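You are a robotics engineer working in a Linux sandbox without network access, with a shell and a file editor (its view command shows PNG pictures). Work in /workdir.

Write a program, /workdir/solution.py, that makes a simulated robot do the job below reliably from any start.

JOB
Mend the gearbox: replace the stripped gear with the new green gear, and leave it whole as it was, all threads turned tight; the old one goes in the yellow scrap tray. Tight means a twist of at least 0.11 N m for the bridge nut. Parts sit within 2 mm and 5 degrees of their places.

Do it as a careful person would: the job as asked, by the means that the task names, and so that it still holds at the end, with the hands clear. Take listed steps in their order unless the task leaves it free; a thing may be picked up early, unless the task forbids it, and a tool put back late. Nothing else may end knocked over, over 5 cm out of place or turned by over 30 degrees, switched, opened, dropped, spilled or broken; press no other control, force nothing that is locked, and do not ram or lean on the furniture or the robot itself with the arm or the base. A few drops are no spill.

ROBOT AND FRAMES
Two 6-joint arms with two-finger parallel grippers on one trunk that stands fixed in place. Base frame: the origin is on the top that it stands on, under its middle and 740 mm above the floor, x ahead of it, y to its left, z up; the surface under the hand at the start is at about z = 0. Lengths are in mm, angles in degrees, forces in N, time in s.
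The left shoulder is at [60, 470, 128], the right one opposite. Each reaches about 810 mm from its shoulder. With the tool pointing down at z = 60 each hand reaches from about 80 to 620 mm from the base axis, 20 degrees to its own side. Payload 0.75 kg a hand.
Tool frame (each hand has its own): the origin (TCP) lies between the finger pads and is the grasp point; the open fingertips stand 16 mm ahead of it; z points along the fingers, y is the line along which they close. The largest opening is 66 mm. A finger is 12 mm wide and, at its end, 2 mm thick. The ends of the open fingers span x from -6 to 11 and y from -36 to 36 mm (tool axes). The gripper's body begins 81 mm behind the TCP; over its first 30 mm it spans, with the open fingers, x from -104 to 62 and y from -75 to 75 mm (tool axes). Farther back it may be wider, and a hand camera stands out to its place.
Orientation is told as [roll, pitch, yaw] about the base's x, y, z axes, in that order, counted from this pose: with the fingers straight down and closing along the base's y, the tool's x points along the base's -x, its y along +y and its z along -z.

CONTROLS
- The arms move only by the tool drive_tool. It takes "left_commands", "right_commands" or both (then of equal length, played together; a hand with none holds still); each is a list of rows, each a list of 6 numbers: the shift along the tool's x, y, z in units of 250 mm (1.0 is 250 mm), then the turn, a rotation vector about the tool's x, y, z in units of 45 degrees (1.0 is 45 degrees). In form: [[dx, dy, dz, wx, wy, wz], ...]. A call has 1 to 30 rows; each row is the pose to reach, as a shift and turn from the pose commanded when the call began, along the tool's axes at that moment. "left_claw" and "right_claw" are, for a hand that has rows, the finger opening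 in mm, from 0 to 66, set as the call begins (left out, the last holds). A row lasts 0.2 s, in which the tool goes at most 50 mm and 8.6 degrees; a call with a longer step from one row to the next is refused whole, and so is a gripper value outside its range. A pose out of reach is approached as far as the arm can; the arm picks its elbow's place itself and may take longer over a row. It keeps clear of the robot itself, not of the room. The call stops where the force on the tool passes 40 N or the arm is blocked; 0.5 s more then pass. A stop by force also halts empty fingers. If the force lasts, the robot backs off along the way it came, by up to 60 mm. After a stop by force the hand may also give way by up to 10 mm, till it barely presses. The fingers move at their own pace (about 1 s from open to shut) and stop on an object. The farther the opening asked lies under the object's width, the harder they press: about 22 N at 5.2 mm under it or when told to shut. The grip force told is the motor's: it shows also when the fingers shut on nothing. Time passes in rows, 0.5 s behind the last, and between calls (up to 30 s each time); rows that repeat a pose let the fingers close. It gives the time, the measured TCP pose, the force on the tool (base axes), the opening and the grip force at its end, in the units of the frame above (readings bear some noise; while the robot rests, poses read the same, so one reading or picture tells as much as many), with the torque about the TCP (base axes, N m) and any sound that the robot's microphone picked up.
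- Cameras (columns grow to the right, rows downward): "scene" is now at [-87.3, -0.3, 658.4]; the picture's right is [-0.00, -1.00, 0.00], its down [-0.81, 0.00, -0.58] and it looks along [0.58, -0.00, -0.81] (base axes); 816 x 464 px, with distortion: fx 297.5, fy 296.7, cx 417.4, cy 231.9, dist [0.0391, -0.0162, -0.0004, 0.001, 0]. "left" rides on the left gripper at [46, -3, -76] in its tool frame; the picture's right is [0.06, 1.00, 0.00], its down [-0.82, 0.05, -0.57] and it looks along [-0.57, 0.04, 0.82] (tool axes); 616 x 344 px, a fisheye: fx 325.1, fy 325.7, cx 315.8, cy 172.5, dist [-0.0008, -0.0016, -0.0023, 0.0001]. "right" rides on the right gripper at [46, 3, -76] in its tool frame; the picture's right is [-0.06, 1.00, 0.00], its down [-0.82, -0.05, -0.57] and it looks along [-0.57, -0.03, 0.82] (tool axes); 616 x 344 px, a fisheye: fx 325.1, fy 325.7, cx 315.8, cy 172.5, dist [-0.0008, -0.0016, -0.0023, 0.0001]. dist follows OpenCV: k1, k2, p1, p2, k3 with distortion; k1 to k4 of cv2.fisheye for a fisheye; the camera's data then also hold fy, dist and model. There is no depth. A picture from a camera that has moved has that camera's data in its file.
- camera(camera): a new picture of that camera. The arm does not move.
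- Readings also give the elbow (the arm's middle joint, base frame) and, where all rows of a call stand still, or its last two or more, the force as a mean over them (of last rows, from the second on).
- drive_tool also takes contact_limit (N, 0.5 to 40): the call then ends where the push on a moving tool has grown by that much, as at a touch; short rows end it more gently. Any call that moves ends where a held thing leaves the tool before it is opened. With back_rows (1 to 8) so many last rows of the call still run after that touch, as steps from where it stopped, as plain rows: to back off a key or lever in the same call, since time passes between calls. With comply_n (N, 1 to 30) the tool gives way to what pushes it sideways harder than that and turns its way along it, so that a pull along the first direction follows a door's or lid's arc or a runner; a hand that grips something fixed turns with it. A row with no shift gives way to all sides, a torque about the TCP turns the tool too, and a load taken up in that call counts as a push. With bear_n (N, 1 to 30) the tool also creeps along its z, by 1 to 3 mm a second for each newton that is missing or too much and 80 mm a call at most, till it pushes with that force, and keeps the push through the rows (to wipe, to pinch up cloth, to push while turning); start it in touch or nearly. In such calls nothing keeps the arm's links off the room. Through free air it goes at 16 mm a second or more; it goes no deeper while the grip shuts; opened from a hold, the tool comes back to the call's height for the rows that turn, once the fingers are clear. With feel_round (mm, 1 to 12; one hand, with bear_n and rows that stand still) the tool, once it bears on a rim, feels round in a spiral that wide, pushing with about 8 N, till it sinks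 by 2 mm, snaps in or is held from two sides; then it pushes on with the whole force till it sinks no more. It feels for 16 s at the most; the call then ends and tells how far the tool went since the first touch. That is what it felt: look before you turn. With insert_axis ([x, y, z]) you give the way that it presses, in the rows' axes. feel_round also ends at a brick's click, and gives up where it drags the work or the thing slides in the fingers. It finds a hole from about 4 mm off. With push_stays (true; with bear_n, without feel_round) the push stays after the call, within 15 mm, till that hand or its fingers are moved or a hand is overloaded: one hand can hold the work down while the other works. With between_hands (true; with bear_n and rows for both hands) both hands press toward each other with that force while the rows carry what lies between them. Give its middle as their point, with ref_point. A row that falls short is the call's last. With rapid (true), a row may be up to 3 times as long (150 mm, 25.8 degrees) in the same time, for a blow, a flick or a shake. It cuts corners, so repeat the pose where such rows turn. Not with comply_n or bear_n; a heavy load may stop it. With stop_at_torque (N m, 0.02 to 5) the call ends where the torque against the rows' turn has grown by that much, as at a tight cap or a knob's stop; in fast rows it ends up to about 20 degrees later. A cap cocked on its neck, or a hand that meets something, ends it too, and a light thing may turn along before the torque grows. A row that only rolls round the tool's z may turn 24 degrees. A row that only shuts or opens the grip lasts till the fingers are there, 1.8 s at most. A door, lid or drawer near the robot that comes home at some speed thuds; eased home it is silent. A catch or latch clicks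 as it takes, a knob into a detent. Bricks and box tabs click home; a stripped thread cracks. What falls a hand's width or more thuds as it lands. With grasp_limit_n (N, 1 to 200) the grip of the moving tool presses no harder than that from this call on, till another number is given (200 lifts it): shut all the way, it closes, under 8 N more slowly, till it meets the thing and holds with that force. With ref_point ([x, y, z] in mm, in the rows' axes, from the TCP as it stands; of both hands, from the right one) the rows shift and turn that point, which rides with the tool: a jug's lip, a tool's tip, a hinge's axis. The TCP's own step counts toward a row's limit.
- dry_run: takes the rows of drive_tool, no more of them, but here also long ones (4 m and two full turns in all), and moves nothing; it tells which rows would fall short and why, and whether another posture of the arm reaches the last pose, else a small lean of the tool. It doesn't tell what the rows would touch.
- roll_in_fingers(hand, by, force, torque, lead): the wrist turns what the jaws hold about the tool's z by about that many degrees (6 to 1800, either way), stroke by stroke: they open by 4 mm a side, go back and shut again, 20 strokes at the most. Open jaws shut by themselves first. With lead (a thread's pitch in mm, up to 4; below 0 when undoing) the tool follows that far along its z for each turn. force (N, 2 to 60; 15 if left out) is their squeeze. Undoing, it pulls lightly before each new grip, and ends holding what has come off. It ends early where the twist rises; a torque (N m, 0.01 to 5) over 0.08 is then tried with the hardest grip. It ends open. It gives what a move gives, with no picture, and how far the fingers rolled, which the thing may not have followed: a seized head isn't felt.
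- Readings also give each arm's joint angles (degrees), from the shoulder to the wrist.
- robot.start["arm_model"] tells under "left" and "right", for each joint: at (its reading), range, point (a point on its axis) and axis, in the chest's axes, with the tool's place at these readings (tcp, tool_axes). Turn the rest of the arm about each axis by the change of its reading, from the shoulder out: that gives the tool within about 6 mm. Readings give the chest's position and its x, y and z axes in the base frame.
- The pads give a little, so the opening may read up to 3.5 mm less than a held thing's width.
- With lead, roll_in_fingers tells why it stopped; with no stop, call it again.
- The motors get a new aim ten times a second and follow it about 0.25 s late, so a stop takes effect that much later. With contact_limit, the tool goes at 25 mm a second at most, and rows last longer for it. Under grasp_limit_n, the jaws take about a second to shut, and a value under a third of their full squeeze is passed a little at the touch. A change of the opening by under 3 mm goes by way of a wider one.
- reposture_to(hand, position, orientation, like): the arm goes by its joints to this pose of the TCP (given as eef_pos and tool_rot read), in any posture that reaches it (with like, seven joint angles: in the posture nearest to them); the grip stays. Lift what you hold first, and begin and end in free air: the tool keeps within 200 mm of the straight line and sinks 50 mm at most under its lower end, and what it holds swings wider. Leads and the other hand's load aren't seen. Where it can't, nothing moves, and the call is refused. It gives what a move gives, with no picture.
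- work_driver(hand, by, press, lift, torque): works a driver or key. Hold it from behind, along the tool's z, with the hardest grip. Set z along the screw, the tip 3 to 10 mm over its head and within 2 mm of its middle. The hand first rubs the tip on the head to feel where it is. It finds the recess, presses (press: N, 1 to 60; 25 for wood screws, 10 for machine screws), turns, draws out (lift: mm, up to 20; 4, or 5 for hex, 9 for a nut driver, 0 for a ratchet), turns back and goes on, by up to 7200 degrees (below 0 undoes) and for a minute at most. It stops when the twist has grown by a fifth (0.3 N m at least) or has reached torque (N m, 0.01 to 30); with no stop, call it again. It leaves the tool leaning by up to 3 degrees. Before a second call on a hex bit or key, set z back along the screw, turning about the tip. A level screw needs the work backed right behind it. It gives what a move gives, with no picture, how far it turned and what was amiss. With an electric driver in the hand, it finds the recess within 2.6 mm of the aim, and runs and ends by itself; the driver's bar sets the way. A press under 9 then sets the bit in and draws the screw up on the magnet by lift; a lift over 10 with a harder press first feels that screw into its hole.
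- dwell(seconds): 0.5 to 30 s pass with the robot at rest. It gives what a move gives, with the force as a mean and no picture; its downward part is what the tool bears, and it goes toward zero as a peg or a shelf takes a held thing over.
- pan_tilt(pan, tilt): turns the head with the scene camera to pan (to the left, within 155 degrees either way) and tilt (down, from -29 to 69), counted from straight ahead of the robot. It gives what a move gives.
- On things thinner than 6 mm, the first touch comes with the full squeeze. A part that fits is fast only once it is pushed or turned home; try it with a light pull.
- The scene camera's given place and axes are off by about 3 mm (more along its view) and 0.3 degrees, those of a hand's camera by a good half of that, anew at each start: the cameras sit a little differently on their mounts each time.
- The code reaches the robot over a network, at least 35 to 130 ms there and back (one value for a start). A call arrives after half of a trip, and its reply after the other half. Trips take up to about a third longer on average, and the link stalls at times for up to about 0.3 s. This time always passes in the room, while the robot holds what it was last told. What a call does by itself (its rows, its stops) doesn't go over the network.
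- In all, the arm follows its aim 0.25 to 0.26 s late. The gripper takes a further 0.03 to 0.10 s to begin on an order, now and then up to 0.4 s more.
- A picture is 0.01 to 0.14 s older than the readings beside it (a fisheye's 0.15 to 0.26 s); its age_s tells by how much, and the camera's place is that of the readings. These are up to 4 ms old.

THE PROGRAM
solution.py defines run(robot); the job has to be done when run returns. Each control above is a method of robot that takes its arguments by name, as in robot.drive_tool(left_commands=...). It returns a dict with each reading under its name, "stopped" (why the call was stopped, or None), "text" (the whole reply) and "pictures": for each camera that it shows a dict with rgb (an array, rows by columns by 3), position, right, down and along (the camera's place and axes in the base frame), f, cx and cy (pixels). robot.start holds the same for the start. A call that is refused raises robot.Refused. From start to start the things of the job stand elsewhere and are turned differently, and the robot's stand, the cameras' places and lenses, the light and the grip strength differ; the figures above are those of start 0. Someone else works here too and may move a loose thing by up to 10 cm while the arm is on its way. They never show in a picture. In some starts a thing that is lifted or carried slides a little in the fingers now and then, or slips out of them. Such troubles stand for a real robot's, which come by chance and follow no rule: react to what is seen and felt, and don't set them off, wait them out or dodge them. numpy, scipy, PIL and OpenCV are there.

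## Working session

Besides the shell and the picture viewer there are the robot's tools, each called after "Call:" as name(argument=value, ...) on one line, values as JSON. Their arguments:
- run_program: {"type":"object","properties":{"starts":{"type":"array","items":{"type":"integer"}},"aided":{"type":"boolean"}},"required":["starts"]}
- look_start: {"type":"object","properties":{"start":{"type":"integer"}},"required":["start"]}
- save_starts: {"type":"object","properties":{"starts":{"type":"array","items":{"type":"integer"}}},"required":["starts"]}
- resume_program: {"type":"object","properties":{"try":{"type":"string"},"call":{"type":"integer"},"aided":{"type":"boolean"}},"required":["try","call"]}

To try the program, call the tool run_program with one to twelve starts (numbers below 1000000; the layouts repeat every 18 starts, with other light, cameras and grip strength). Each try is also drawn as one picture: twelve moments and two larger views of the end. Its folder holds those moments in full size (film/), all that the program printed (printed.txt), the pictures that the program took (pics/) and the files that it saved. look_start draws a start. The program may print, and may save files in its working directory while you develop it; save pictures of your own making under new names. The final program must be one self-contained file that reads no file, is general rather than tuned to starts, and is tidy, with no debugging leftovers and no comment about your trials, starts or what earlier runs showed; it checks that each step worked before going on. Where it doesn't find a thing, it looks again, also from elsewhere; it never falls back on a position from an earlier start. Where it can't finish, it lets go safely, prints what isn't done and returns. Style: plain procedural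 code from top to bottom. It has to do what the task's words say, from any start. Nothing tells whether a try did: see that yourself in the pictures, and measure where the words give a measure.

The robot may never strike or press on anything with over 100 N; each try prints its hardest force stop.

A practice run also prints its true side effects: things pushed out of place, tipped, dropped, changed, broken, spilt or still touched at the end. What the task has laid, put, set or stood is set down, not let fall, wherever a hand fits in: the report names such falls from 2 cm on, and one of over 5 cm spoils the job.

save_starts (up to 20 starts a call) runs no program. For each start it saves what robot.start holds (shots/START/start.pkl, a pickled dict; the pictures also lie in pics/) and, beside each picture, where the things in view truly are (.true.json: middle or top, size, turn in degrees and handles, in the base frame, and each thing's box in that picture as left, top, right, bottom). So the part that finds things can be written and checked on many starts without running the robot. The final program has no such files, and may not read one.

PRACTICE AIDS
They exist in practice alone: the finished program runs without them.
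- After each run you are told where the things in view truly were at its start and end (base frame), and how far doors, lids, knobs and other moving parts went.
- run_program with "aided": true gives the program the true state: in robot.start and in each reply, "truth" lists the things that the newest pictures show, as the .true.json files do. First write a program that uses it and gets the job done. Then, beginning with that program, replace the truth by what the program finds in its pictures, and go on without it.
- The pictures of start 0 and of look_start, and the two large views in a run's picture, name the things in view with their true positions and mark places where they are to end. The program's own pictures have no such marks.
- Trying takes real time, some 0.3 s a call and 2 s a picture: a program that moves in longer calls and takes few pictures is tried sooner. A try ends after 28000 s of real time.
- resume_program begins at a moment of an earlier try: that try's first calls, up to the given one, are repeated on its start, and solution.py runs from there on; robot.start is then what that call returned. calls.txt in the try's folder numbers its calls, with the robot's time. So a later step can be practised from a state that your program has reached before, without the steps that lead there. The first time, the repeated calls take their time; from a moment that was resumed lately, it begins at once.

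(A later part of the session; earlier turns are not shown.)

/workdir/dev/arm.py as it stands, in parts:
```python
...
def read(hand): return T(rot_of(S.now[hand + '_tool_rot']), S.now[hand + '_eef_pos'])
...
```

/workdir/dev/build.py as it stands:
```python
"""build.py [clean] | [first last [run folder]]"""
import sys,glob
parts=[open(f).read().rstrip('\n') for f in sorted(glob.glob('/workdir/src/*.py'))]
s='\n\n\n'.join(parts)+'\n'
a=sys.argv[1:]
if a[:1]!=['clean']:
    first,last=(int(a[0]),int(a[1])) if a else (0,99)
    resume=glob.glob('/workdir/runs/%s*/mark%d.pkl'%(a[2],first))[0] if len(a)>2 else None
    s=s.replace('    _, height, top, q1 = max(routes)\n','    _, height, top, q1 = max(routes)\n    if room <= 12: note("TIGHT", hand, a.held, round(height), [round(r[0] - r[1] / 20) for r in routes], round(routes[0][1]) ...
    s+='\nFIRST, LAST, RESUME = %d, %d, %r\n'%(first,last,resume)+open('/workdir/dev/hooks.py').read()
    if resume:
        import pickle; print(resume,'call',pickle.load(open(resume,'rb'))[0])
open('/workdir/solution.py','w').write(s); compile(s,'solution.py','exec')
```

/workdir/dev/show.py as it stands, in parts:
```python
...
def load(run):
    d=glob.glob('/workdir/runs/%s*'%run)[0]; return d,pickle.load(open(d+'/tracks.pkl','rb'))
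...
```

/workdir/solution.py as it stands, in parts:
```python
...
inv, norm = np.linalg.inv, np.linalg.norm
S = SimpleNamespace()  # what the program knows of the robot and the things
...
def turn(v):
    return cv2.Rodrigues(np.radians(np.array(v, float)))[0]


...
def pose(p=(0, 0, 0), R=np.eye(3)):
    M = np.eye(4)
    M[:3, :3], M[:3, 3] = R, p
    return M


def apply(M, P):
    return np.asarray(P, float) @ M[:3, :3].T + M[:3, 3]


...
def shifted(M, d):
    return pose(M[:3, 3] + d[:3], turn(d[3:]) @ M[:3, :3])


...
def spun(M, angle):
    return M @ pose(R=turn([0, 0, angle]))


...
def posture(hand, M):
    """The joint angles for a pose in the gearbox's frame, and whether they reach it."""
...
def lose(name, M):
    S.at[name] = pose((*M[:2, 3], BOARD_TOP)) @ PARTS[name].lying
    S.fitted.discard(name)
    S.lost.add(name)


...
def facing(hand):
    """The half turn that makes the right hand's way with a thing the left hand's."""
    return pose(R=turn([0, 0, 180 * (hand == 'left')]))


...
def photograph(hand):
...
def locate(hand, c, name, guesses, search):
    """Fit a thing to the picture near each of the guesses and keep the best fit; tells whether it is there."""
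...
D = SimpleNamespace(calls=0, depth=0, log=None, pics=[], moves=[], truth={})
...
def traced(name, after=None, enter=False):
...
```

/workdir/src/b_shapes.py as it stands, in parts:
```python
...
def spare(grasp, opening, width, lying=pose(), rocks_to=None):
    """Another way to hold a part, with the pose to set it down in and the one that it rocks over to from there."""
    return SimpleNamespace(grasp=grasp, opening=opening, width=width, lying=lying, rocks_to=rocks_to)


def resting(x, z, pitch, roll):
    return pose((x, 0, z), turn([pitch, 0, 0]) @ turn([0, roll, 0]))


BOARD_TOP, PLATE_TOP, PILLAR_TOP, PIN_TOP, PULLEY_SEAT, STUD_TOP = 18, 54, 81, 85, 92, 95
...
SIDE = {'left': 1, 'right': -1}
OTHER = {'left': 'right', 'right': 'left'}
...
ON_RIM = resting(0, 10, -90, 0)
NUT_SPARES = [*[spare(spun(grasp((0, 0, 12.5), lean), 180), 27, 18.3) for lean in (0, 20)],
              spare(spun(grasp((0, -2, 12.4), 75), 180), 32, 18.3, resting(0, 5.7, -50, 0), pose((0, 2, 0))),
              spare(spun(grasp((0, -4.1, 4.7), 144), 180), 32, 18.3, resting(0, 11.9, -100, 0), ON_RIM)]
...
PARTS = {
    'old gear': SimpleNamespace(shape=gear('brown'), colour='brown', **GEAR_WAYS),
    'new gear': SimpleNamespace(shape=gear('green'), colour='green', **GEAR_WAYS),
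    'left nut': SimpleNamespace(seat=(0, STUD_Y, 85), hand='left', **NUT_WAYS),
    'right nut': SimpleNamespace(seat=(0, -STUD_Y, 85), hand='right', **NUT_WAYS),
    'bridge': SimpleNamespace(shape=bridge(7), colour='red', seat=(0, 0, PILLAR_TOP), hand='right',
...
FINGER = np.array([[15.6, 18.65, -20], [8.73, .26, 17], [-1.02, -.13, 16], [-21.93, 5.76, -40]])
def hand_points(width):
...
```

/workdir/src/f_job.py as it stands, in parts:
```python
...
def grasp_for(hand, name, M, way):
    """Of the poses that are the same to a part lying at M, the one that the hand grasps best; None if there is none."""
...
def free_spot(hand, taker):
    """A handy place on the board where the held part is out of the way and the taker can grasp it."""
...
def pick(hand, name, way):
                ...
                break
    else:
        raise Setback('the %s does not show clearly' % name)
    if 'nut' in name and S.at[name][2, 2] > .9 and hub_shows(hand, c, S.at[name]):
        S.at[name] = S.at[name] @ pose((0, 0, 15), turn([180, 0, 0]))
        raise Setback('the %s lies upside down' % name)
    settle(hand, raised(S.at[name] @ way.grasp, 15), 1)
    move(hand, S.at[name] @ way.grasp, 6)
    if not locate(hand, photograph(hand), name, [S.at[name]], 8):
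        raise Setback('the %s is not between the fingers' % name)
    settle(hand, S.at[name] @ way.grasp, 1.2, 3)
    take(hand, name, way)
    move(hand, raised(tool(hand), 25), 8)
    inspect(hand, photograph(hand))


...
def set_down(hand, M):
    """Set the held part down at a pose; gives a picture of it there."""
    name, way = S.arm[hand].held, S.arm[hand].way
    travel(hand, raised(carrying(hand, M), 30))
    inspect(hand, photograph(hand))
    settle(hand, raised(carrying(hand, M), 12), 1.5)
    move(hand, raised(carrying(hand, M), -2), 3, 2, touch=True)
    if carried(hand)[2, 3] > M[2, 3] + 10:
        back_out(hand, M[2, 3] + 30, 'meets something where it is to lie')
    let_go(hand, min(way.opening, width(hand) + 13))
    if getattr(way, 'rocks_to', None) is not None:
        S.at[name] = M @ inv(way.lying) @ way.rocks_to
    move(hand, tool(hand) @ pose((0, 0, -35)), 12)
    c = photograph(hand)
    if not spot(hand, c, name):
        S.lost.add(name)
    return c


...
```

```bash
cd /workdir; python3 - <<'EOF'
def sub(f, a, b):
    s=open(f).read(); assert s.count(a)==1,(f,a,s.count(a)); open(f,'w').write(s.replace(a,b))
sub('src/b_shapes.py','resting(0, 5.7, -50, 0), pose((0, 2, 0)))','resting(0, 5.7, -50, 0), pose())')
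sub('src/f_job.py','S.at[name] = M @ inv(way.lying) @ way.rocks_to','S.at[name] = pose((*M[:2, 3], BOARD_TOP)) @ facing(hand) @ way.rocks_to')
EOF
python3 dev/build.py clean; cat > /tmp/t1.py <<'EOF'
import pickle,sys
exec(open('/workdir/solution.py').read())
np.set_printoptions(precision=1,suppress=True,linewidth=200)
n,d,_=pickle.load(open('/workdir/runs/055_start243/mark8.pkl','rb')); vars(S).update(d)
for a in S.arm.values(): a.steadying=False; a.held=None; print(a.low,a.high)
print(S.box.round(2), {k:v[:3,3] for k,v in S.at.items()}, S.fitted)
name='left nut'; part=PARTS[name]
U=pose((0,0,12),turn([180,0,0]))
for label,R in [('up',pose()),('down',U)]+[('rim%d'%y,spun(pose(),y)@ON_RIM) for y in (0,45,90,135,180,225,270,315)]:
    print(label)
    for x in (130,90,60,-60,-90,-130):
        row=''
        for y in range(280,-281,-40):
            M=pose((x,y,18))@R; S.at[name]=M
            able=[(h[0],i) for i,way in enumerate([part]+part.spare) for h in ('left','right') if grasp_for(h,name,M,way) is not None]
            row+=' %s%d'%able[0] if able else ' --'
        print('%5d'%x,row)
    if label=='rim90' and len(sys.argv)<2: break
for h in SIDE:
  for taker in SIDE:
    for i in (2,3):
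        a=S.arm[h]; a.held=name; a.way=part.spare[i]; S.at.pop(name,None)
        M=free_spot(h,taker); G=M@a.way.grasp
        pts=apply(G,hand_points(20)); tips=apply(G,FINGER[1:3]+[0,9,0])
        print(h,taker,i,M[:3,3],'tool z',G[:3,2].round(2).tolist(),'x',G[:3,0].round(2).tolist(),'low',(np.sort(pts[24*2:,2])[:1]-18),'tips',tips[:,2]-18,posture(h,G))
        a.held=None
        P=pose((*M[:2,3],18))@facing(h)@a.way.rocks_to
        print('   next',[(hh[0],k) for k,way in enumerate([part]+part.spare) for hh in (h,OTHER[h]) if grasp_for(hh,name,P,way) is not None])
EOF
time python3 /tmp/t1.py
```

```text
[-175. -104.   38. -175. -105.  -inf] [175.  70. 178. 175. 126.  inf]
[-175. -104.   38. -175. -105.  -inf] [175.  70. 178. 175. 126.  inf]
[[  1.   -0.    0.  348.2]
 [  0.    1.    0.  -42.1]
 [  0.    0.    1.    0. ]
 [  0.    0.    0.    1. ]] {'tray': array([ 89., 213.,  18.]), 'left nut': array([-106.8,  101.9,   19.2]), 'old gear': array([-87.8,  38.8,  16.3]), 'new gear': array([ 0. , -7.1, 54. ]), 'bridge': array([ 0.,  0., 81.]), 'right nut': array([  0., -90.,  85.])} {'right nut', 'new gear', 'bridge'}
up
  130  l0 -- -- -- l2 l2 l2 r2 r2 r0 r0 r0 r0 r0 r0
   90  l0 -- -- -- l0 l2 l2 l2 r0 r0 r0 r0 r0 r0 r0
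   60  l0 -- -- -- l0 l0 -- r0 r0 r0 r0 r0 r0 r0 r0
  -60  l0 l0 l0 l0 l0 l0 -- l0 r0 r0 r0 r0 r0 r0 r0
  -90  l0 l0 l0 l0 l0 l0 -- l0 r0 r0 r0 r0 r0 r0 r0
 -130  l0 l0 l0 l0 l0 l0 l0 l0 l0 r0 r0 r0 r0 r0 r0
down
  130  -- -- -- -- r4 l4 r4 l4 l4 r4 r4 r4 r4 r4 r4
   90  -- -- -- -- -- r4 r4 l4 r4 r4 r4 r4 r4 r4 r4
   60  -- -- -- -- -- -- -- -- -- -- r4 r4 r4 r4 r4
  -60  l4 l4 l4 l4 l4 -- -- -- l4 l4 l4 r4 r4 r4 r4
  -90  l4 l4 l4 l4 l4 l4 -- r4 l4 l4 l4 l4 r4 r4 r4
 -130  l4 l4 l4 l4 l4 l4 l4 l4 l4 l4 l4 l4 r4 r4 r4
rim0
  130  l3 -- -- -- l3 l3 l3 l3 -- r3 r3 r3 r3 r3 r3
   90  l3 -- -- -- l3 l3 l3 -- -- r3 r3 r3 -- r3 r3
   60  l3 -- -- -- l3 -- -- -- -- -- -- r3 r3 r3 r3
  -60  l3 l3 l3 l3 l3 -- -- -- r3 r3 r3 r3 -- r3 r3
  -90  l3 l3 l3 l3 l3 l3 -- -- l3 l3 r3 r3 r3 r3 r3
 -130  l3 l3 l3 l3 l3 l3 -- l3 l3 l3 r3 r3 r3 r3 r3
rim45
  130  -- -- -- -- -- l3 -- -- -- r3 r3 r3 r3 r3 r3
   90  -- -- -- -- l3 l3 -- -- -- -- -- -- -- r3 r3
   60  -- -- -- -- -- -- -- -- -- -- -- r3 r3 r3 r3
  -60  l3 l3 l3 l3 l3 l3 -- l3 l3 l3 r3 r3 -- r3 r3
  -90  l3 l3 l3 l3 l3 l3 -- -- l3 l3 l3 r3 r3 r3 r3
 -130  l3 l3 l3 l3 l3 l3 l3 l3 l3 l3 l3 l3 r3 r3 r3
rim90
  130  -- -- -- -- l3 -- -- -- -- -- r3 r3 r3 r3 r3
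   90  -- -- -- -- l3 l3 l3 -- -- r3 r3 r3 r3 r3 r3
   60  -- -- -- -- l3 -- -- -- -- -- r3 r3 r3 r3 r3
  -60  l3 l3 l3 l3 l3 -- -- -- l3 l3 l3 r3 r3 r3 r3
  -90  l3 l3 l3 l3 l3 -- -- -- l3 l3 l3 r3 r3 r3 r3
 -130  l3 l3 l3 l3 l3 l3 l3 l3 l3 l3 l3 l3 r3 r3 r3
left left 2 [-88.  100.   23.7] tool z [-0.0, -0.42, -0.91] x [-0.0, 0.91, -0.42] low [52.9] tips [3.8 8.9] (array([ 55.3,  15.9, 109.9,  29.7,  34.1, -51.3]), np.True_)
   next [('l', 0), ('r', 0), ('l', 1), ('r', 1), ('l', 2), ('r', 2)]
left left 3 [-88.  100.   29.9] tool z [-0.0, -0.69, -0.72] x [-0.0, 0.72, -0.69] low [22.4] tips [ 2.6 10.1] (array([  50.6,   14.3,  123.4,   86.8,   26.7, -109.9]), np.True_)
   next [('l', 3), ('r', 3)]
left right 2 [-88.  100.   23.7] tool z [-0.0, -0.42, -0.91] x [-0.0, 0.91, -0.42] low [52.9] tips [3.8 8.9] (array([ 55.3,  15.9, 109.9,  29.7,  34.1, -51.3]), np.True_)
   next [('l', 0), ('r', 0), ('l', 1), ('r', 1), ('l', 2), ('r', 2)]
left right 3 [-88.  100.   29.9] tool z [-0.0, -0.69, -0.72] x [-0.0, 0.72, -0.69] low [22.4] tips [ 2.6 10.1] (array([  50.6,   14.3,  123.4,   86.8,   26.7, -109.9]), np.True_)
   next [('l', 3), ('r', 3)]
right left 2 [-108.   100.    23.7] tool z [0.0, 0.42, -0.91] x [0.0, -0.91, -0.42] low [52.9] tips [3.8 8.9] (array([ 67.5,  31.8,  84.3,  19.2,  40. , -32.6]), np.True_)
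   next [('r', 0), ('l', 0), ('r', 1), ('l', 1), ('r', 2), ('l', 2)]
right left 3 [-88.  100.   29.9] tool z [0.15, 0.7, -0.7] x [0.21, -0.71, -0.67] low [19.] tips [0.5 7.8] (array([ 66.5,  27.1, 103. ,  74.5,  10. , -99.2]), np.True_)
   next [('l', 3)]
right right 2 [ -88.  -140.    23.7] tool z [0.0, 0.42, -0.91] x [0.0, -0.91, -0.42] low [52.9] tips [3.8 8.9] (array([ 44.7,   1.9, 131.6,  39.8,  34. , -74.3]), np.True_)
   next [('r', 0), ('r', 1), ('r', 2)]
right right 3 [ -88.  -140.    29.9] tool z [0.0, 0.69, -0.72] x [0.0, -0.72, -0.69] low [22.4] tips [ 2.6 10.1] (array([  35.7,    3.3,  142. ,   85.4,   37.3, -125.2]), np.True_)
   next [('r', 3)]
real	2m45.156s
user	2m45.096s
sys	0m0.060s
```

```bash
cd /workdir; sed -n 545,566p runs/055_start243/trace.txt | cut -c1-220; sed -n 615,623p runs/055_start243/calls.txt | cut -c1-200; cat > dev/fix621.py <<'EOF'
_b2 = begin
def begin(robot):
    _b2(robot); D.calls = 621
    moves, arms = pickle.load(open('/workdir/runs/055_start243/moves.pkl', 'rb'))
    for h in SIDE:
        m = [m for m in moves if m['hand'] == h and m['call'] <= 621][-1]
        a = S.arm[h]; a.sag = m['sag']; a.aim = shifted(a.read, a.sag); a.held = None
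    a = S.arm['right']; a.steadying = True; a.error = np.array([-12.4, -3.8, -10, -3.1, -1.3, 3.4])
    S.arm['left'].steadying = False
    lose('left nut', pose((-103, 101, 0)))
traced('hub_shows', lambda r, *a: r)
EOF
python3 dev/build.py 8 9 055_start243 && cat dev/fix621.py >> solution.py
```

```text
 604  841s   settle left 1.0 -> [-107.   101.2   55.9] tilt[-0.5  0.4] yaw -90.8 F[ 0.3 -0.9  2.4] Mz 0.04 w 33.7
 606  843s   locate left left nut 8.0 -> True 0.84/48 [-105.8  100.6   18.7][ -0.4   0.1 179.1]
 606  843s   settle left 1.2 3.0 -> [-105.   101.1   39.5] tilt[-0.5  0.2] yaw -90.9 F[ 0.4 -1.2  1.6] Mz -0.03 w 33.7
 607  844s    fingers left 0.0 -> [-106.3  100.4   39.5] tilt[-0.4  0.1] yaw -90.8 F[ 0.4 -1.  -0.2] Mz 0.04 w 17.7
 607  844s   take left left nut -> [-106.3  100.4   39.5] tilt[-0.4  0.1] yaw -90.8 F[ 0.4 -1.  -0.2] Mz 0.04 w 17.7 held [-105.8  100.6   18.7][ -0.4   0.1 179.1]
 609  846s   TRUE bridge nut [-105, 103, 44] y65 t1
 609  846s   inspect left -> 1.00/29 1.00/29 0.00/0 1.00/29 off [ 0.2 -1.1 -0.1 -1.3  0.1  0.1]
 609  846s  > approach left
 609  846s   > steady right
 611  852s   travel right 42.0 -> [   1.1 -114.9  134.4] tilt[  0.1 -50.1] yaw 90.0 F[0.1 0.  2.1] Mz 0.02 w 41.7
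 612  852s    TRUE bridge nut [-104, 102, 46] y65 t0; bridge nut [0, -89, 91] y36 t0
 612  852s    sight right -> True 0.86/201 err [-10.6  -3.1 -11.8  -3.4  -1.4   3. ]
 612  852s   watch right -> 
 614  855s   settle right 2.0 -> [  0.5 -91.8 116.1] tilt[ -0.1 -50.5] yaw 90.1 F[ 4.   2.5 -1.3] Mz 0.05 w 41.7
 615  856s   settle right 2.0 -> [ -1.3 -91.3  84.3] tilt[  0.  -50.2] yaw 89.8 F[0.4 0.6 1.4] Mz -0.04 w 41.7
 616  856s    TRUE bridge nut [-103, 101, 48] y65 t0
 616  856s    sight right -> True 0.78/124 err [-12.4  -3.8 -10.   -3.1  -1.3   3.4]
 616  856s   watch right -> 
 618  859s   settle right 1.2 -> [  0.4 -91.9  79.8] tilt[  0. -50.] yaw 90.0 F[ 0.7 -0.4  0.7] Mz 0.04 w 41.7
 619  861s   touch [ -0.4 -88.6  71.3] tilt[ -0.4 -51.2] yaw 90.5 F[ 1.7 -0.6  9. ] Mz 0.01 w 41.7
 621  864s  SETBACK the left nut slipped out of the fingers
 621  864s  STEP 8 screw_on left nut
615 856.1 s drive_tool
616 856.3 s camera
617 857.6 s drive_tool
618 858.7 s drive_tool
619 860.9 s drive_tool
620 862.4 s drive_tool
621 864.2 s drive_tool
622 865.2 s drive_tool
623 866.5 s drive_tool
/workdir/runs/055_start243/mark8.pkl call 591
```

Call:
resume_program(try="055_start243", call=621, aided=true)

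```text
start 243: the program ran to its end; ended at 993 s after 115 calls; force stops 0; side effects: none; picture: runs/056_start243/film.png
truly, at the start (base frame, mm): blue gear middle [350.0, -13.0, 62.0], turned -90.0 degrees; green gear middle [392.0, -199.0, 30.0], turned -172.0 degrees; white gear middle [350.0, -81.0, 77.0], turned -90.0 degrees; bearing bridge middle [350.0, -40.0, 88.0], turned -90.0 degrees; bridge nut middle [350.0, 50.0, 91.0], turned -90.0 degrees; bridge nut middle [350.0, -130.0, 91.0], turned -90.0 degrees; output pulley middle [350.0, -81.0, 99.0], turned -90.0 degrees; stripped gear middle [350.0, -47.0, 66.0], turned -90.0 degrees; yellow scrap tray top [435.0, 175.0, 22.0], turned -90.0 degrees; gearbox frame middle [350.0, -40.0, 56.0], turned -90.0 degrees; motor pinion middle [350.0, 22.0, 59.0], turned to 0.0 degrees (shut 0.0, open 360.0); yellow scrap tray middle [435.0, 175.0, 29.0], turned -90.0 degrees; cream project board middle [365.0, -40.0, 16.0], turned -90.0 degrees; gearbox leaflet middle [644.0, -21.0, 133.0], turned -90.0 degrees
truly, at the end (base frame, mm): blue gear middle [350.0, -12.0, 62.0], turned -95.0 degrees; green gear middle [350.0, -46.0, 66.0], turned -176.0 degrees; white gear middle [350.0, -81.0, 77.0], turned -71.0 degrees; bearing bridge middle [350.0, -39.0, 88.0], turned -90.0 degrees; bridge nut middle [261.0, 57.0, 27.0], turned -1.0 degrees; bridge nut middle [350.0, -129.0, 91.0], turned 36.0 degrees; output pulley middle [350.0, -81.0, 99.0], turned -71.0 degrees; stripped gear middle [261.0, -1.0, 30.0], turned -104.0 degrees; yellow scrap tray top [435.0, 175.0, 22.0], turned -90.0 degrees; yellow scrap tray middle [435.0, 175.0, 29.0], turned -90.0 degrees; gearbox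 frame middle [350.0, -39.0, 56.0], turned -90.0 degrees; motor pinion middle [350.0, 22.0, 59.0], turned to 6.4 degrees (shut 0.0, open 360.0); cream project board middle [365.0, -40.0, 16.0], turned -90.0 degrees
truly, parts that move: motor pinion turns from 0 (shut) to 360 (open) degrees: 0 at the start, 0 to 6.4 on the way, 6.4 at the end
Setback: the left nut lies upside down
Setback: the left nut is not between the fingers
Setback: the left nut is not between the fingers
Setback: the left nut is not between the fingers
Setback: the left nut is not between the fingers
Setback: the left nut is not between the fingers
Setback: the left nut is not between the fingers
Not done: screw the left nut tight, put the old gear in the tray
time 993 calls 736
```

```bash
cd /workdir; cut -c1-230 runs/056_start243/trace.txt | head -90; cat dev/pick.py | head -30
```

```text
 622  865s  MARK 8 call 622
 622  865s  STEP 8 screw_on left nut
 622  865s  > search left left nut
 622  865s   > rest right
 623  866s     fingers right 54.0 -> [ -0.9 -88.2  71.3] tilt[ -0.5 -51.3] yaw 90.4 F[1.3 0.4 9.7] Mz 0.02 w 53.6
 624  868s     touch [ -6.1 -91.9  80.7] tilt[  0.5 -49.5] yaw 89.4 F[-0.3  0.8 -2.7] Mz -0.03 w 53.6
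 627  875s    travel right -> [ -98.3 -289.3  197.4] tilt[0.3 0.6] yaw 0.1 F[2.8 1.5 1.6] Mz 0.03 w 53.6
 630  879s   travel left 66.0 -> [-144.9  195.6  169.7] tilt[-0.4  0.9] yaw -66.0 F[ 0.7 -2.   2.4] Mz 0.03 w 66.0
 631  879s   TRUE blue gear [0, 28, 62] y-95 t0; green gear [0, -6, 66] y-176 t0; white gear [0, -41, 77] y-71 t0; bearing bridge [0, 1, 88] y-90 t0; bridge nut [-129, 134, 24] y17 t180; bridge nut [0, -89, 91] y36 t0; output pull
 631  879s   locate left left nut 25.0 -> True 0.12/6 0.83/43 0.50/28 0.56/29 0.51/25 0.59/30 0.47/21 0.60/26 0.58/30 0.58/30 0.49/23 0.41/21 0.49/23 0.49/24 0.00/0 0.00/0 0.00/0 0.00/0 0.00/0 0.00/0 0.00/0 0.00/0 0.00/0 0.00/0 0.
 631  879s  > rest right
 631  879s  > pick left left nut
 633  884s   travel left 34.0 -> [-133.   133.    90.6] tilt[-0.7  1. ] yaw -90.1 F[-0.6 -1.   1. ] Mz 0.06 w 34.0
 634  884s   locate left left nut 35.0 -> True 0.68/36 [-130.9  135.5   17.4][  0.    0.1 179.7]
 638  889s   settle left 1.5 -> [-129.5  135.5   60.9] tilt[-0.3  0. ] yaw -90.2 F[0.8 1.8 1.3] Mz -0.01 w 34.0
 639  889s   locate left left nut 15.0 -> True 0.93/53 [-130.   134.3   16.2][ -0.1   0.2 179.5]
 639  889s   hub_shows left -> True
 639  889s  SETBACK the left nut lies upside down
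 639  889s  STEP 8 screw_on left nut
 639  889s  > rest right
 639  889s  > rest right
 639  889s  > pick left left nut
 642  894s   travel left 32.0 -> [-131.1  125.3   78.7] tilt[ -9.  -34.6] yaw -105.3 F[-1.5  6.2  0.7] Mz 0.05 w 32.0
 643  894s   locate left left nut 35.0 -> True 1.00/36 [-133.9  137.6   31.2][ 24.2 178.3  -0.1]
 647  898s   settle left 1.5 -> [-136.2  129.3   56.2] tilt[ -9.2 -34.6] yaw -105.3 F[ 1.5 -7.6 -1.5] Mz 0.07 w 32.0
 648  898s   locate left left nut 15.0 -> True 1.00/36 [-134.2  136.9   31.1][ 22.9 178.5  -0.1]
 649  900s   settle left 1.0 -> [-136.3  129.3   49.4] tilt[ -8.6 -34.9] yaw -104.4 F[-0.6  2.4  1.4] Mz -0.05 w 32.0
 651  901s   locate left left nut 8.0 -> True 0.84/32 [-134.6  136.1   30.4][ 22.9 178.5  -0.1]
 652  903s   settle left 1.2 3.0 -> [-136.   127.9   32.8] tilt[ -8.3 -34.5] yaw -104.4 F[-1.7  2.1  0.9] Mz -0.04 w 32.0
 653  904s    fingers left 0.0 -> [-136.   128.1   32.9] tilt[ -8.3 -34.7] yaw -104.4 F[ 0.  -0.1  0.1] Mz 0.01 w 17.7
 653  904s   take left left nut -> [-136.   128.1   32.9] tilt[ -8.3 -34.7] yaw -104.4 F[ 0.  -0.1  0.1] Mz 0.01 w 17.7 held [-134.6  136.1   30.4][ 22.9 178.5  -0.1]
 655  905s   TRUE bridge nut [-128, 135, 45] y7 t179
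 655  905s   inspect left -> 0.96/23 0.64/16 0.48/11 0.96/23 off [-0.2  1.  -1.8 -0.2  0.2 -0.6]
 655  905s  > set_down left
 658  912s   travel left -> [-88.4 104.5  70.2] tilt[ 0.9 43.8] yaw -89.5 F[-0.6 -0.5  0.3] Mz 0.01 w 17.7 held [-88.8 101.   61.9][   0.  -137.7  115.3]
 659  912s   TRUE bridge nut [-87, 94, 60] y3 t101
 659  912s   inspect left -> 0.84/21 0.50/13 0.46/11 0.88/22 off [-0.   0.6 -4.2  0.6  0.2 -0.6]
 661  915s   settle left 1.5 -> [-87.7 106.   52.8] tilt[ 0.8 44.8] yaw -89.7 F[ 0.1 -0.5  1.7] Mz 0.02 w 17.7 held [-87.8 100.   43.7][  -0.3 -137.4  115.8]
 662  917s   touch [-87.5 105.4  38.2] tilt[ 0.5 45. ] yaw -89.1 F[0.5 0.2 0.8] Mz 0.01 w 17.7 held [-87.6  99.3  29.1][  -0.4  137.5 -116.1]
 663  918s    fingers left 30.7 -> [-87.8 105.7  37.8] tilt[ 0.5 44.9] yaw -89.2 F[-0.2 -2.2 -1.1] Mz 0.01 w 30.6
 663  918s   let_go left 30.7 -> [-87.8 105.7  37.8] tilt[ 0.5 44.9] yaw -89.2 F[-0.2 -2.2 -1.1] Mz 0.01 w 30.6
 665  920s   TRUE bridge nut [-89, 97, 27] y-1 t90; bridge nut [0, -89, 91] y36 t0
 665  920s   locate left left nut 35.0 -> True 0.65/26 [-87.8 103.9  25.8][  -1.2  126.9 -126.6]
 665  920s  > rest right
 665  920s  > rest right
 665  920s  > pick left left nut
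 668  926s   travel left 32.0 -> [-86.   91.3  79.3] tilt[  0.3 -15.4] yaw -88.5 F[-2.3  6.3 -0.7] Mz -0.03 w 31.6
 669  926s   locate left left nut 35.0 -> True 0.78/38 [-92.3 104.   25.7][  -1.3  126.8 -126.6]
 672  930s   settle left 1.5 -> [-91.2  89.4  56.9] tilt[  0.4 -15.3] yaw -88.6 F[ 3.6 -6.3 -1.1] Mz 0.07 w 31.6
 673  930s   locate left left nut 15.0 -> True 0.60/31 [-92.3 103.5  25.6][  -2.   126.4 -126.3]
 675  932s   settle left 1.0 -> [-91.6  89.6  52.9] tilt[  0.5 -15.3] yaw -88.1 F[ 0.1 -1.1  0.6] Mz -0.09 w 31.6
 677  934s   locate left left nut 8.0 -> False 0.34/17 [-92.3 103.5  25.6][  -2.   126.4 -126.3]
 677  934s  SETBACK the left nut is not between the fingers
 677  934s  STEP 8 screw_on left nut
 677  934s  > rest right
 677  934s  > rest right
 677  934s  > pick left left nut
 680  938s   travel left 32.0 -> [-92.8  91.3  81.6] tilt[  0.6 -15.2] yaw -88.1 F[-3.4  6.  -0.9] Mz 0.01 w 31.6
 681  938s   locate left left nut 35.0 -> True 0.74/37 [-92.4 104.3  25.6][  -3.3  125.8 -125.7]
 684  941s   settle left 1.5 -> [-91.4  90.6  57.2] tilt[  0.8 -15. ] yaw -87.1 F[ 3.4 -5.4 -0.2] Mz -0.08 w 31.6
 685  941s   locate left left nut 15.0 -> True 0.67/33 [-92.2 103.2  25.5][  -2.3  126.2 -126.2]
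 688  944s   settle left 1.0 -> [-91.7  90.   50.6] tilt[  0.5 -15.2] yaw -87.8 F[ 2.7 -3.3 -1.5] Mz -0.05 w 31.6
 690  946s   locate left left nut 8.0 -> False 0.35/17 [-92.2 103.2  25.5][  -2.3  126.2 -126.2]
 690  946s  SETBACK the left nut is not between the fingers
 690  946s  STEP 8 screw_on left nut
 690  946s  > rest right
 690  946s  > rest right
 690  946s  > pick left left nut
 693  950s   travel left 32.0 -> [-91.8  90.5  79.9] tilt[  0.4 -15.2] yaw -87.9 F[-1.5  3.7 -1. ] Mz -0.02 w 31.6
 694  950s   locate left left nut 35.0 -> True 0.73/36 [-92.3 104.1  25.5][  -2.7  126.  -126. ]
 697  954s   settle left 1.5 -> [-91.4  89.8  59.6] tilt[  0.6 -15. ] yaw -87.4 F[ 0.9 -4.9  0.3] Mz 0.02 w 31.6
 698  954s   locate left left nut 15.0 -> True 0.67/33 [-91.9 103.   25.4][  -3.2  125.8 -125.8]
 699  955s   settle left 1.0 -> [-91.4  88.6  52.3] tilt[  0.6 -14.7] yaw -87.3 F[-0.2 -0.7  2.1] Mz -0.04 w 31.6
 701  956s   locate left left nut 8.0 -> False 0.39/19 [-91.9 103.   25.4][  -3.2  125.8 -125.8]
 701  956s  SETBACK the left nut is not between the fingers
 701  956s  STEP 8 screw_on left nut
 701  956s  > rest right
 701  956s  > rest right
 701  956s  > pick left left nut
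 704  960s   travel left 32.0 -> [-91.   90.8  80.5] tilt[  0.8 -15.1] yaw -86.9 F[ 0.5 -0.1 -1.5] Mz 0.03 w 31.6
 705  960s   locate left left nut 35.0 -> True 0.71/35 [-92.1 104.   25.3][  -2.4  126.1 -126.2]
 707  963s   settle left 1.5 -> [-91.1  90.4  59.2] tilt[  0.4 -14.6] yaw -87.5 F[ 0.2 -0.7  1.2] Mz 0.00 w 31.6
 708  963s   locate left left nut 15.0 -> True 0.62/31 [-92.4 103.6  25.2][  -2.9  125.9 -125.9]
 709  964s   settle left 1.0 -> [-91.2  89.4  52.5] tilt[  0.5 -14.9] yaw -87.5 F[-0.8  1.7  0.7] Mz -0.10 w 31.6
 711  966s   locate left left nut 8.0 -> False 0.35/17 [-92.4 103.6  25.2][  -2.9  125.9 -125.9]
 711  966s  SETBACK the left nut is not between the fingers
 711  966s  STEP 8 screw_on left nut
 711  966s  > rest right
 711  966s  > rest right
 711  966s  > pick left left nut
"""pick.py run:call ... [-c cols -s scale -w width]"""
import sys,argparse
sys.path.insert(0,'/workdir/dev')
from show import *
a=argparse.ArgumentParser(); a.add_argument('what',nargs='+'); a.add_argument('-c',type=int,default=3); a.add_argument('-s',type=float,default=1.5); a.add_argument('-w',type=int,default=340); a=a.parse_args()
ims=[]
for w in a.what:
    run,n=w.split(':'); n=int(n); d,T=load(run); ts=[t for t in T if t['call']==n]; c=pic(d,ts[0]); last={}
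    for t in ts: last[(len(t['shape']),t['shape'][0].colour)]=t
    m=overlay(c,[(t['shape'],t['result'][0],t['others']) for t in last.values()],a.s)
    k=max(0,int((m.shape[1]-a.w*a.s)/2)); m=np.ascontiguousarray(m[:,k:m.shape[1]-k]); cv2.putText(m,w[4:]+' '+' '.join('%.2f/%d'%t['result'][1:] for t in last.values()),(4,14),0,.5,(0,255,255)); ims.append(m)
sheet(ims,min(a.c,len(ims)))
```

```bash
cd /workdir; cat dev/crop.py; head -3 runs/056_start243/calls.txt; ls runs/056_start243/pics | head -5; python3 dev/pick.py 056:665 056:669 056:673 056:677 -c 2 -s 3 -w 220
```

```text
"""crop.py run:call ... : enlarged crops round the tracked nut"""
import sys
sys.path.insert(0,'/workdir/dev')
from show import *
ims=[]; cache={}
for w in sys.argv[1:]:
    run,n=w.split(':'); n=int(n); d,T=cache.setdefault(run,None) or load(run); cache[run]=(d,T)
    t=max([t for t in T if t['call']==n and len(t['shape'])==2],key=lambda t:t['result'][2]); c=pic(d,t)
    u,v=project(c,apply(t['result'][0],[0,0,7])).astype(int); r=int(18*325/norm(t['result'][0][:3,3]))
    m=np.pad(c['soft'].clip(0,255).astype(np.uint8),((99,99),(99,99),(0,0)))[v+99-r:v+99+r,u+99-r:u+99+r]
    m=cv2.resize(m,(240,240),interpolation=cv2.INTER_CUBIC); cv2.putText(m,w[9:],(4,14),0,.5,(0,255,255)); ims.append(m)
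sheet(ims,min(5,len(ims)))
1 1.2 s dwell
2 4.8 s drive_tool
3 6.1 s drive_tool
687_left.json
687_left.png
690_left.json
690_left.png
695_left.json
```

View /workdir/pics/m.png

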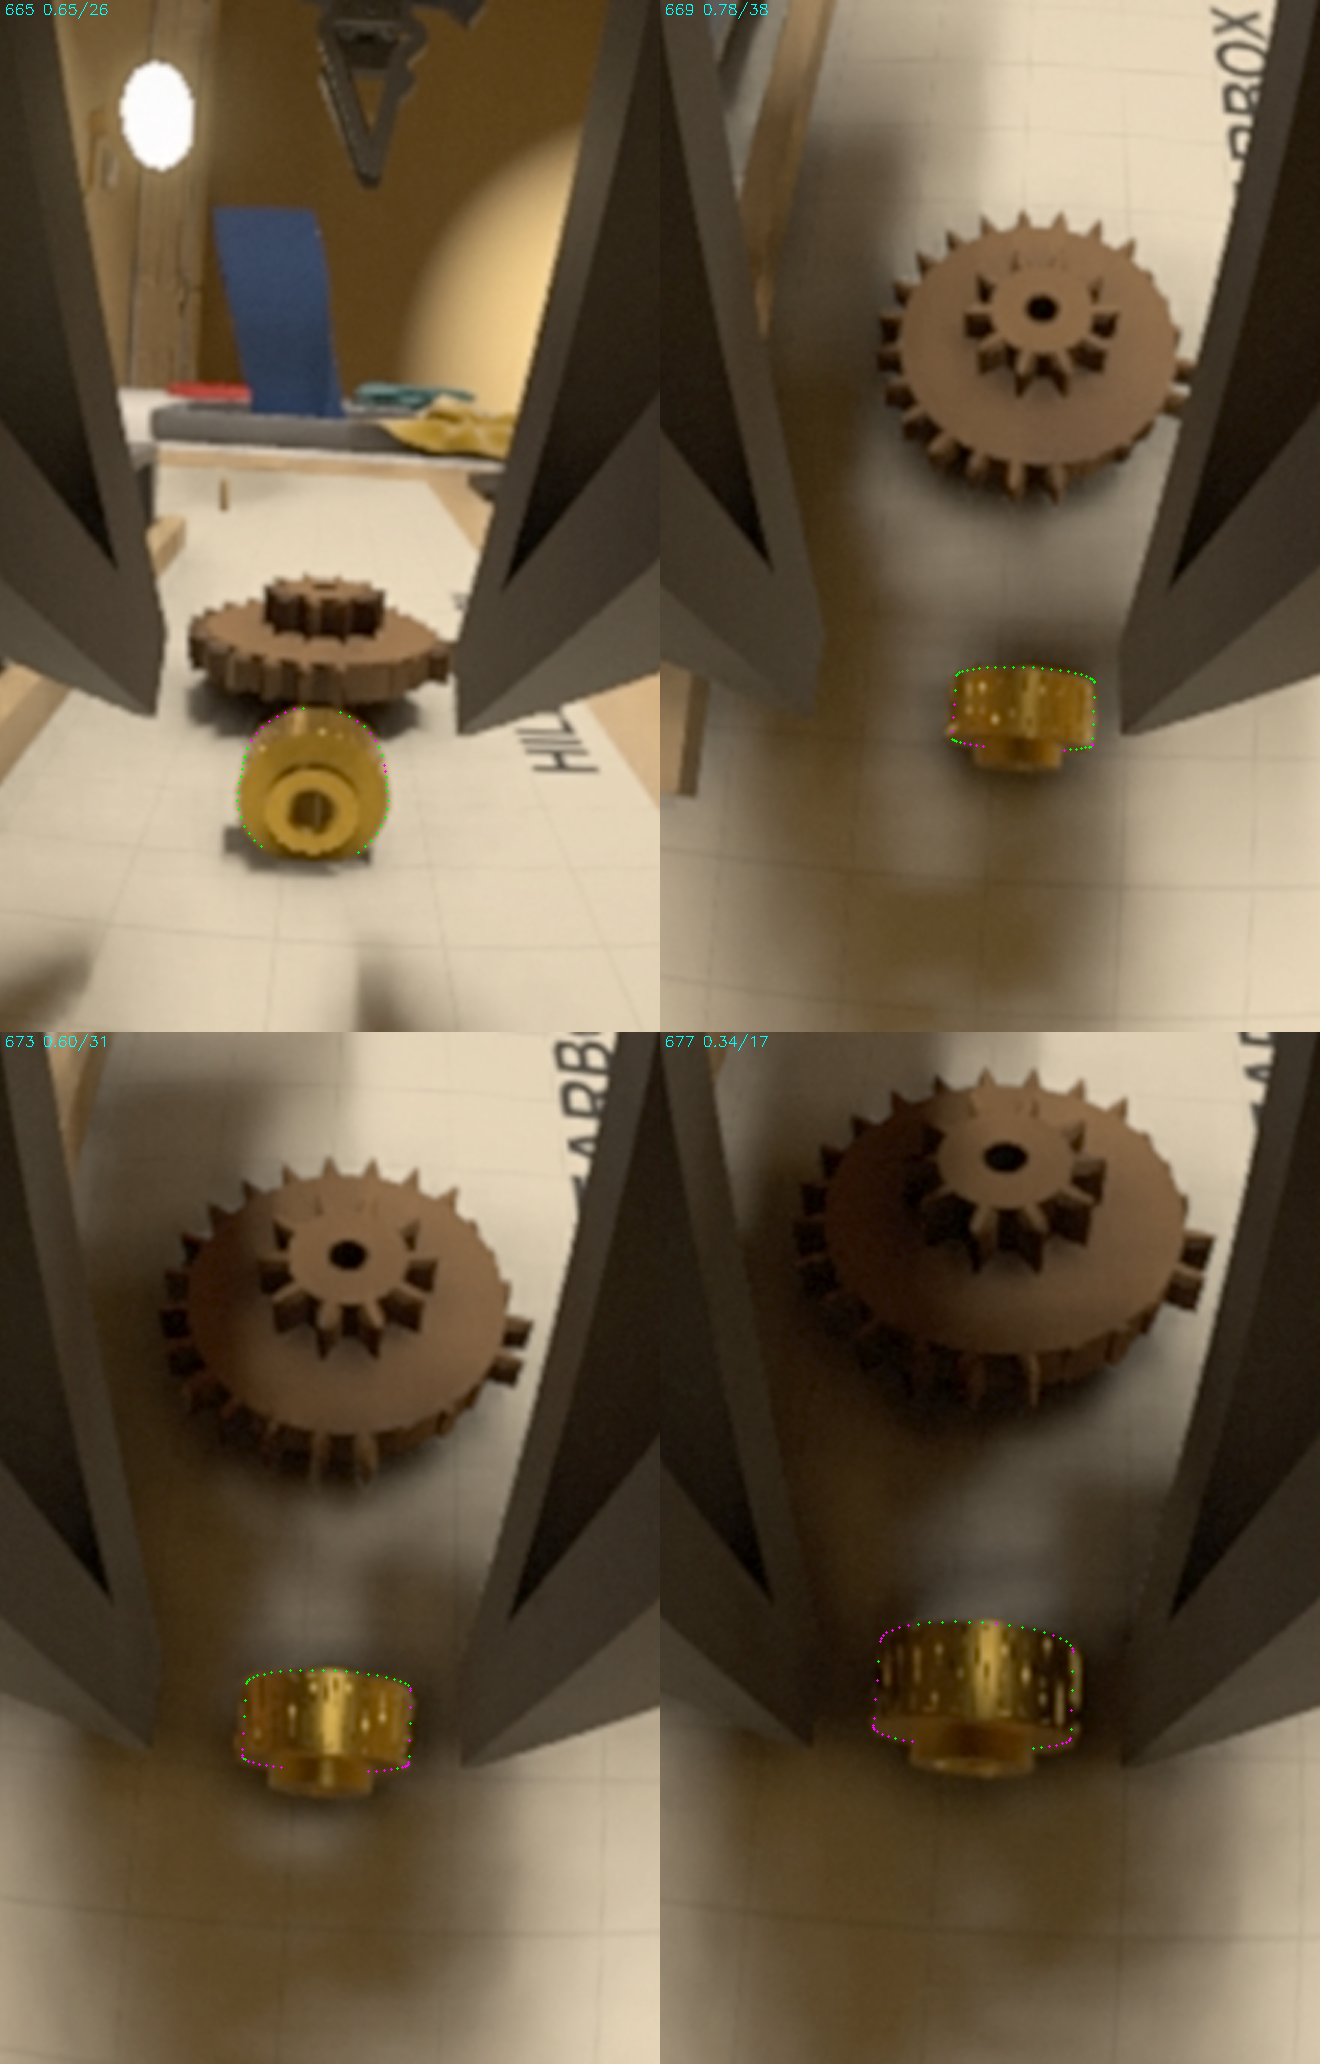

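```bash
cd /workdir; python3 - <<'EOF'
def sub(f, a, b):
    s=open(f).read(); assert s.count(a)==1,(f,a,s.count(a)); open(f,'w').write(s.replace(a,b))
sub('src/f_job.py','''    if not locate(hand, photograph(hand), name, [S.at[name]], 8):
''','''    if not locate(hand, photograph(hand), name, [S.at[name]], 8) and way is PARTS[name]:
''')
EOF
python3 dev/build.py 8 9 055_start243 && cat dev/fix621.py >> solution.py
```

```text
/workdir/runs/055_start243/mark8.pkl call 591
```

Call:
resume_program(try="055_start243", call=621, aided=true)

```text
start 243: the program ran to its end; ended at 1208 s after 251 calls; force stops 0; side effects: none; picture: runs/057_start243/film.png
truly, at the start (base frame, mm): blue gear middle [350.0, -13.0, 62.0], turned -90.0 degrees; green gear middle [392.0, -199.0, 30.0], turned -172.0 degrees; white gear middle [350.0, -81.0, 77.0], turned -90.0 degrees; bearing bridge middle [350.0, -40.0, 88.0], turned -90.0 degrees; bridge nut middle [350.0, 50.0, 91.0], turned -90.0 degrees; bridge nut middle [350.0, -130.0, 91.0], turned -90.0 degrees; output pulley middle [350.0, -81.0, 99.0], turned -90.0 degrees; stripped gear middle [350.0, -47.0, 66.0], turned -90.0 degrees; yellow scrap tray top [435.0, 175.0, 22.0], turned -90.0 degrees; gearbox frame middle [350.0, -40.0, 56.0], turned -90.0 degrees; motor pinion middle [350.0, 22.0, 59.0], turned to 0.0 degrees (shut 0.0, open 360.0); yellow scrap tray middle [435.0, 175.0, 29.0], turned -90.0 degrees; cream project board middle [365.0, -40.0, 16.0], turned -90.0 degrees; gearbox leaflet middle [644.0, -21.0, 133.0], turned -90.0 degrees
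truly, at the end (base frame, mm): blue gear middle [350.0, -13.0, 62.0], turned -95.0 degrees; green gear middle [350.0, -47.0, 66.0], turned -176.0 degrees; white gear middle [350.0, -82.0, 77.0], turned -72.0 degrees; bearing bridge middle [350.0, -40.0, 88.0], turned -90.0 degrees; bridge nut middle [350.0, 50.0, 91.0], turned -50.0 degrees; bridge nut middle [350.0, -130.0, 91.0], turned 36.0 degrees; output pulley middle [350.0, -82.0, 99.0], turned -72.0 degrees; stripped gear middle [437.0, 171.0, 34.0], turned -152.0 degrees; yellow scrap tray top [436.0, 175.0, 22.0], turned -90.0 degrees; yellow scrap tray middle [436.0, 175.0, 29.0], turned -90.0 degrees; gearbox frame middle [350.0, -40.0, 56.0], turned -90.0 degrees; motor pinion middle [350.0, 21.0, 59.0], turned to 6.5 degrees (shut 0.0, open 360.0); cream project board middle [365.0, -40.0, 16.0], turned -90.0 degrees
truly, parts that move: motor pinion turns from 0 (shut) to 360 (open) degrees: 0 at the start, 0 to 6.5 on the way, 6.5 at the end
Setback: the left nut lies upside down
time 1208 calls 872
```

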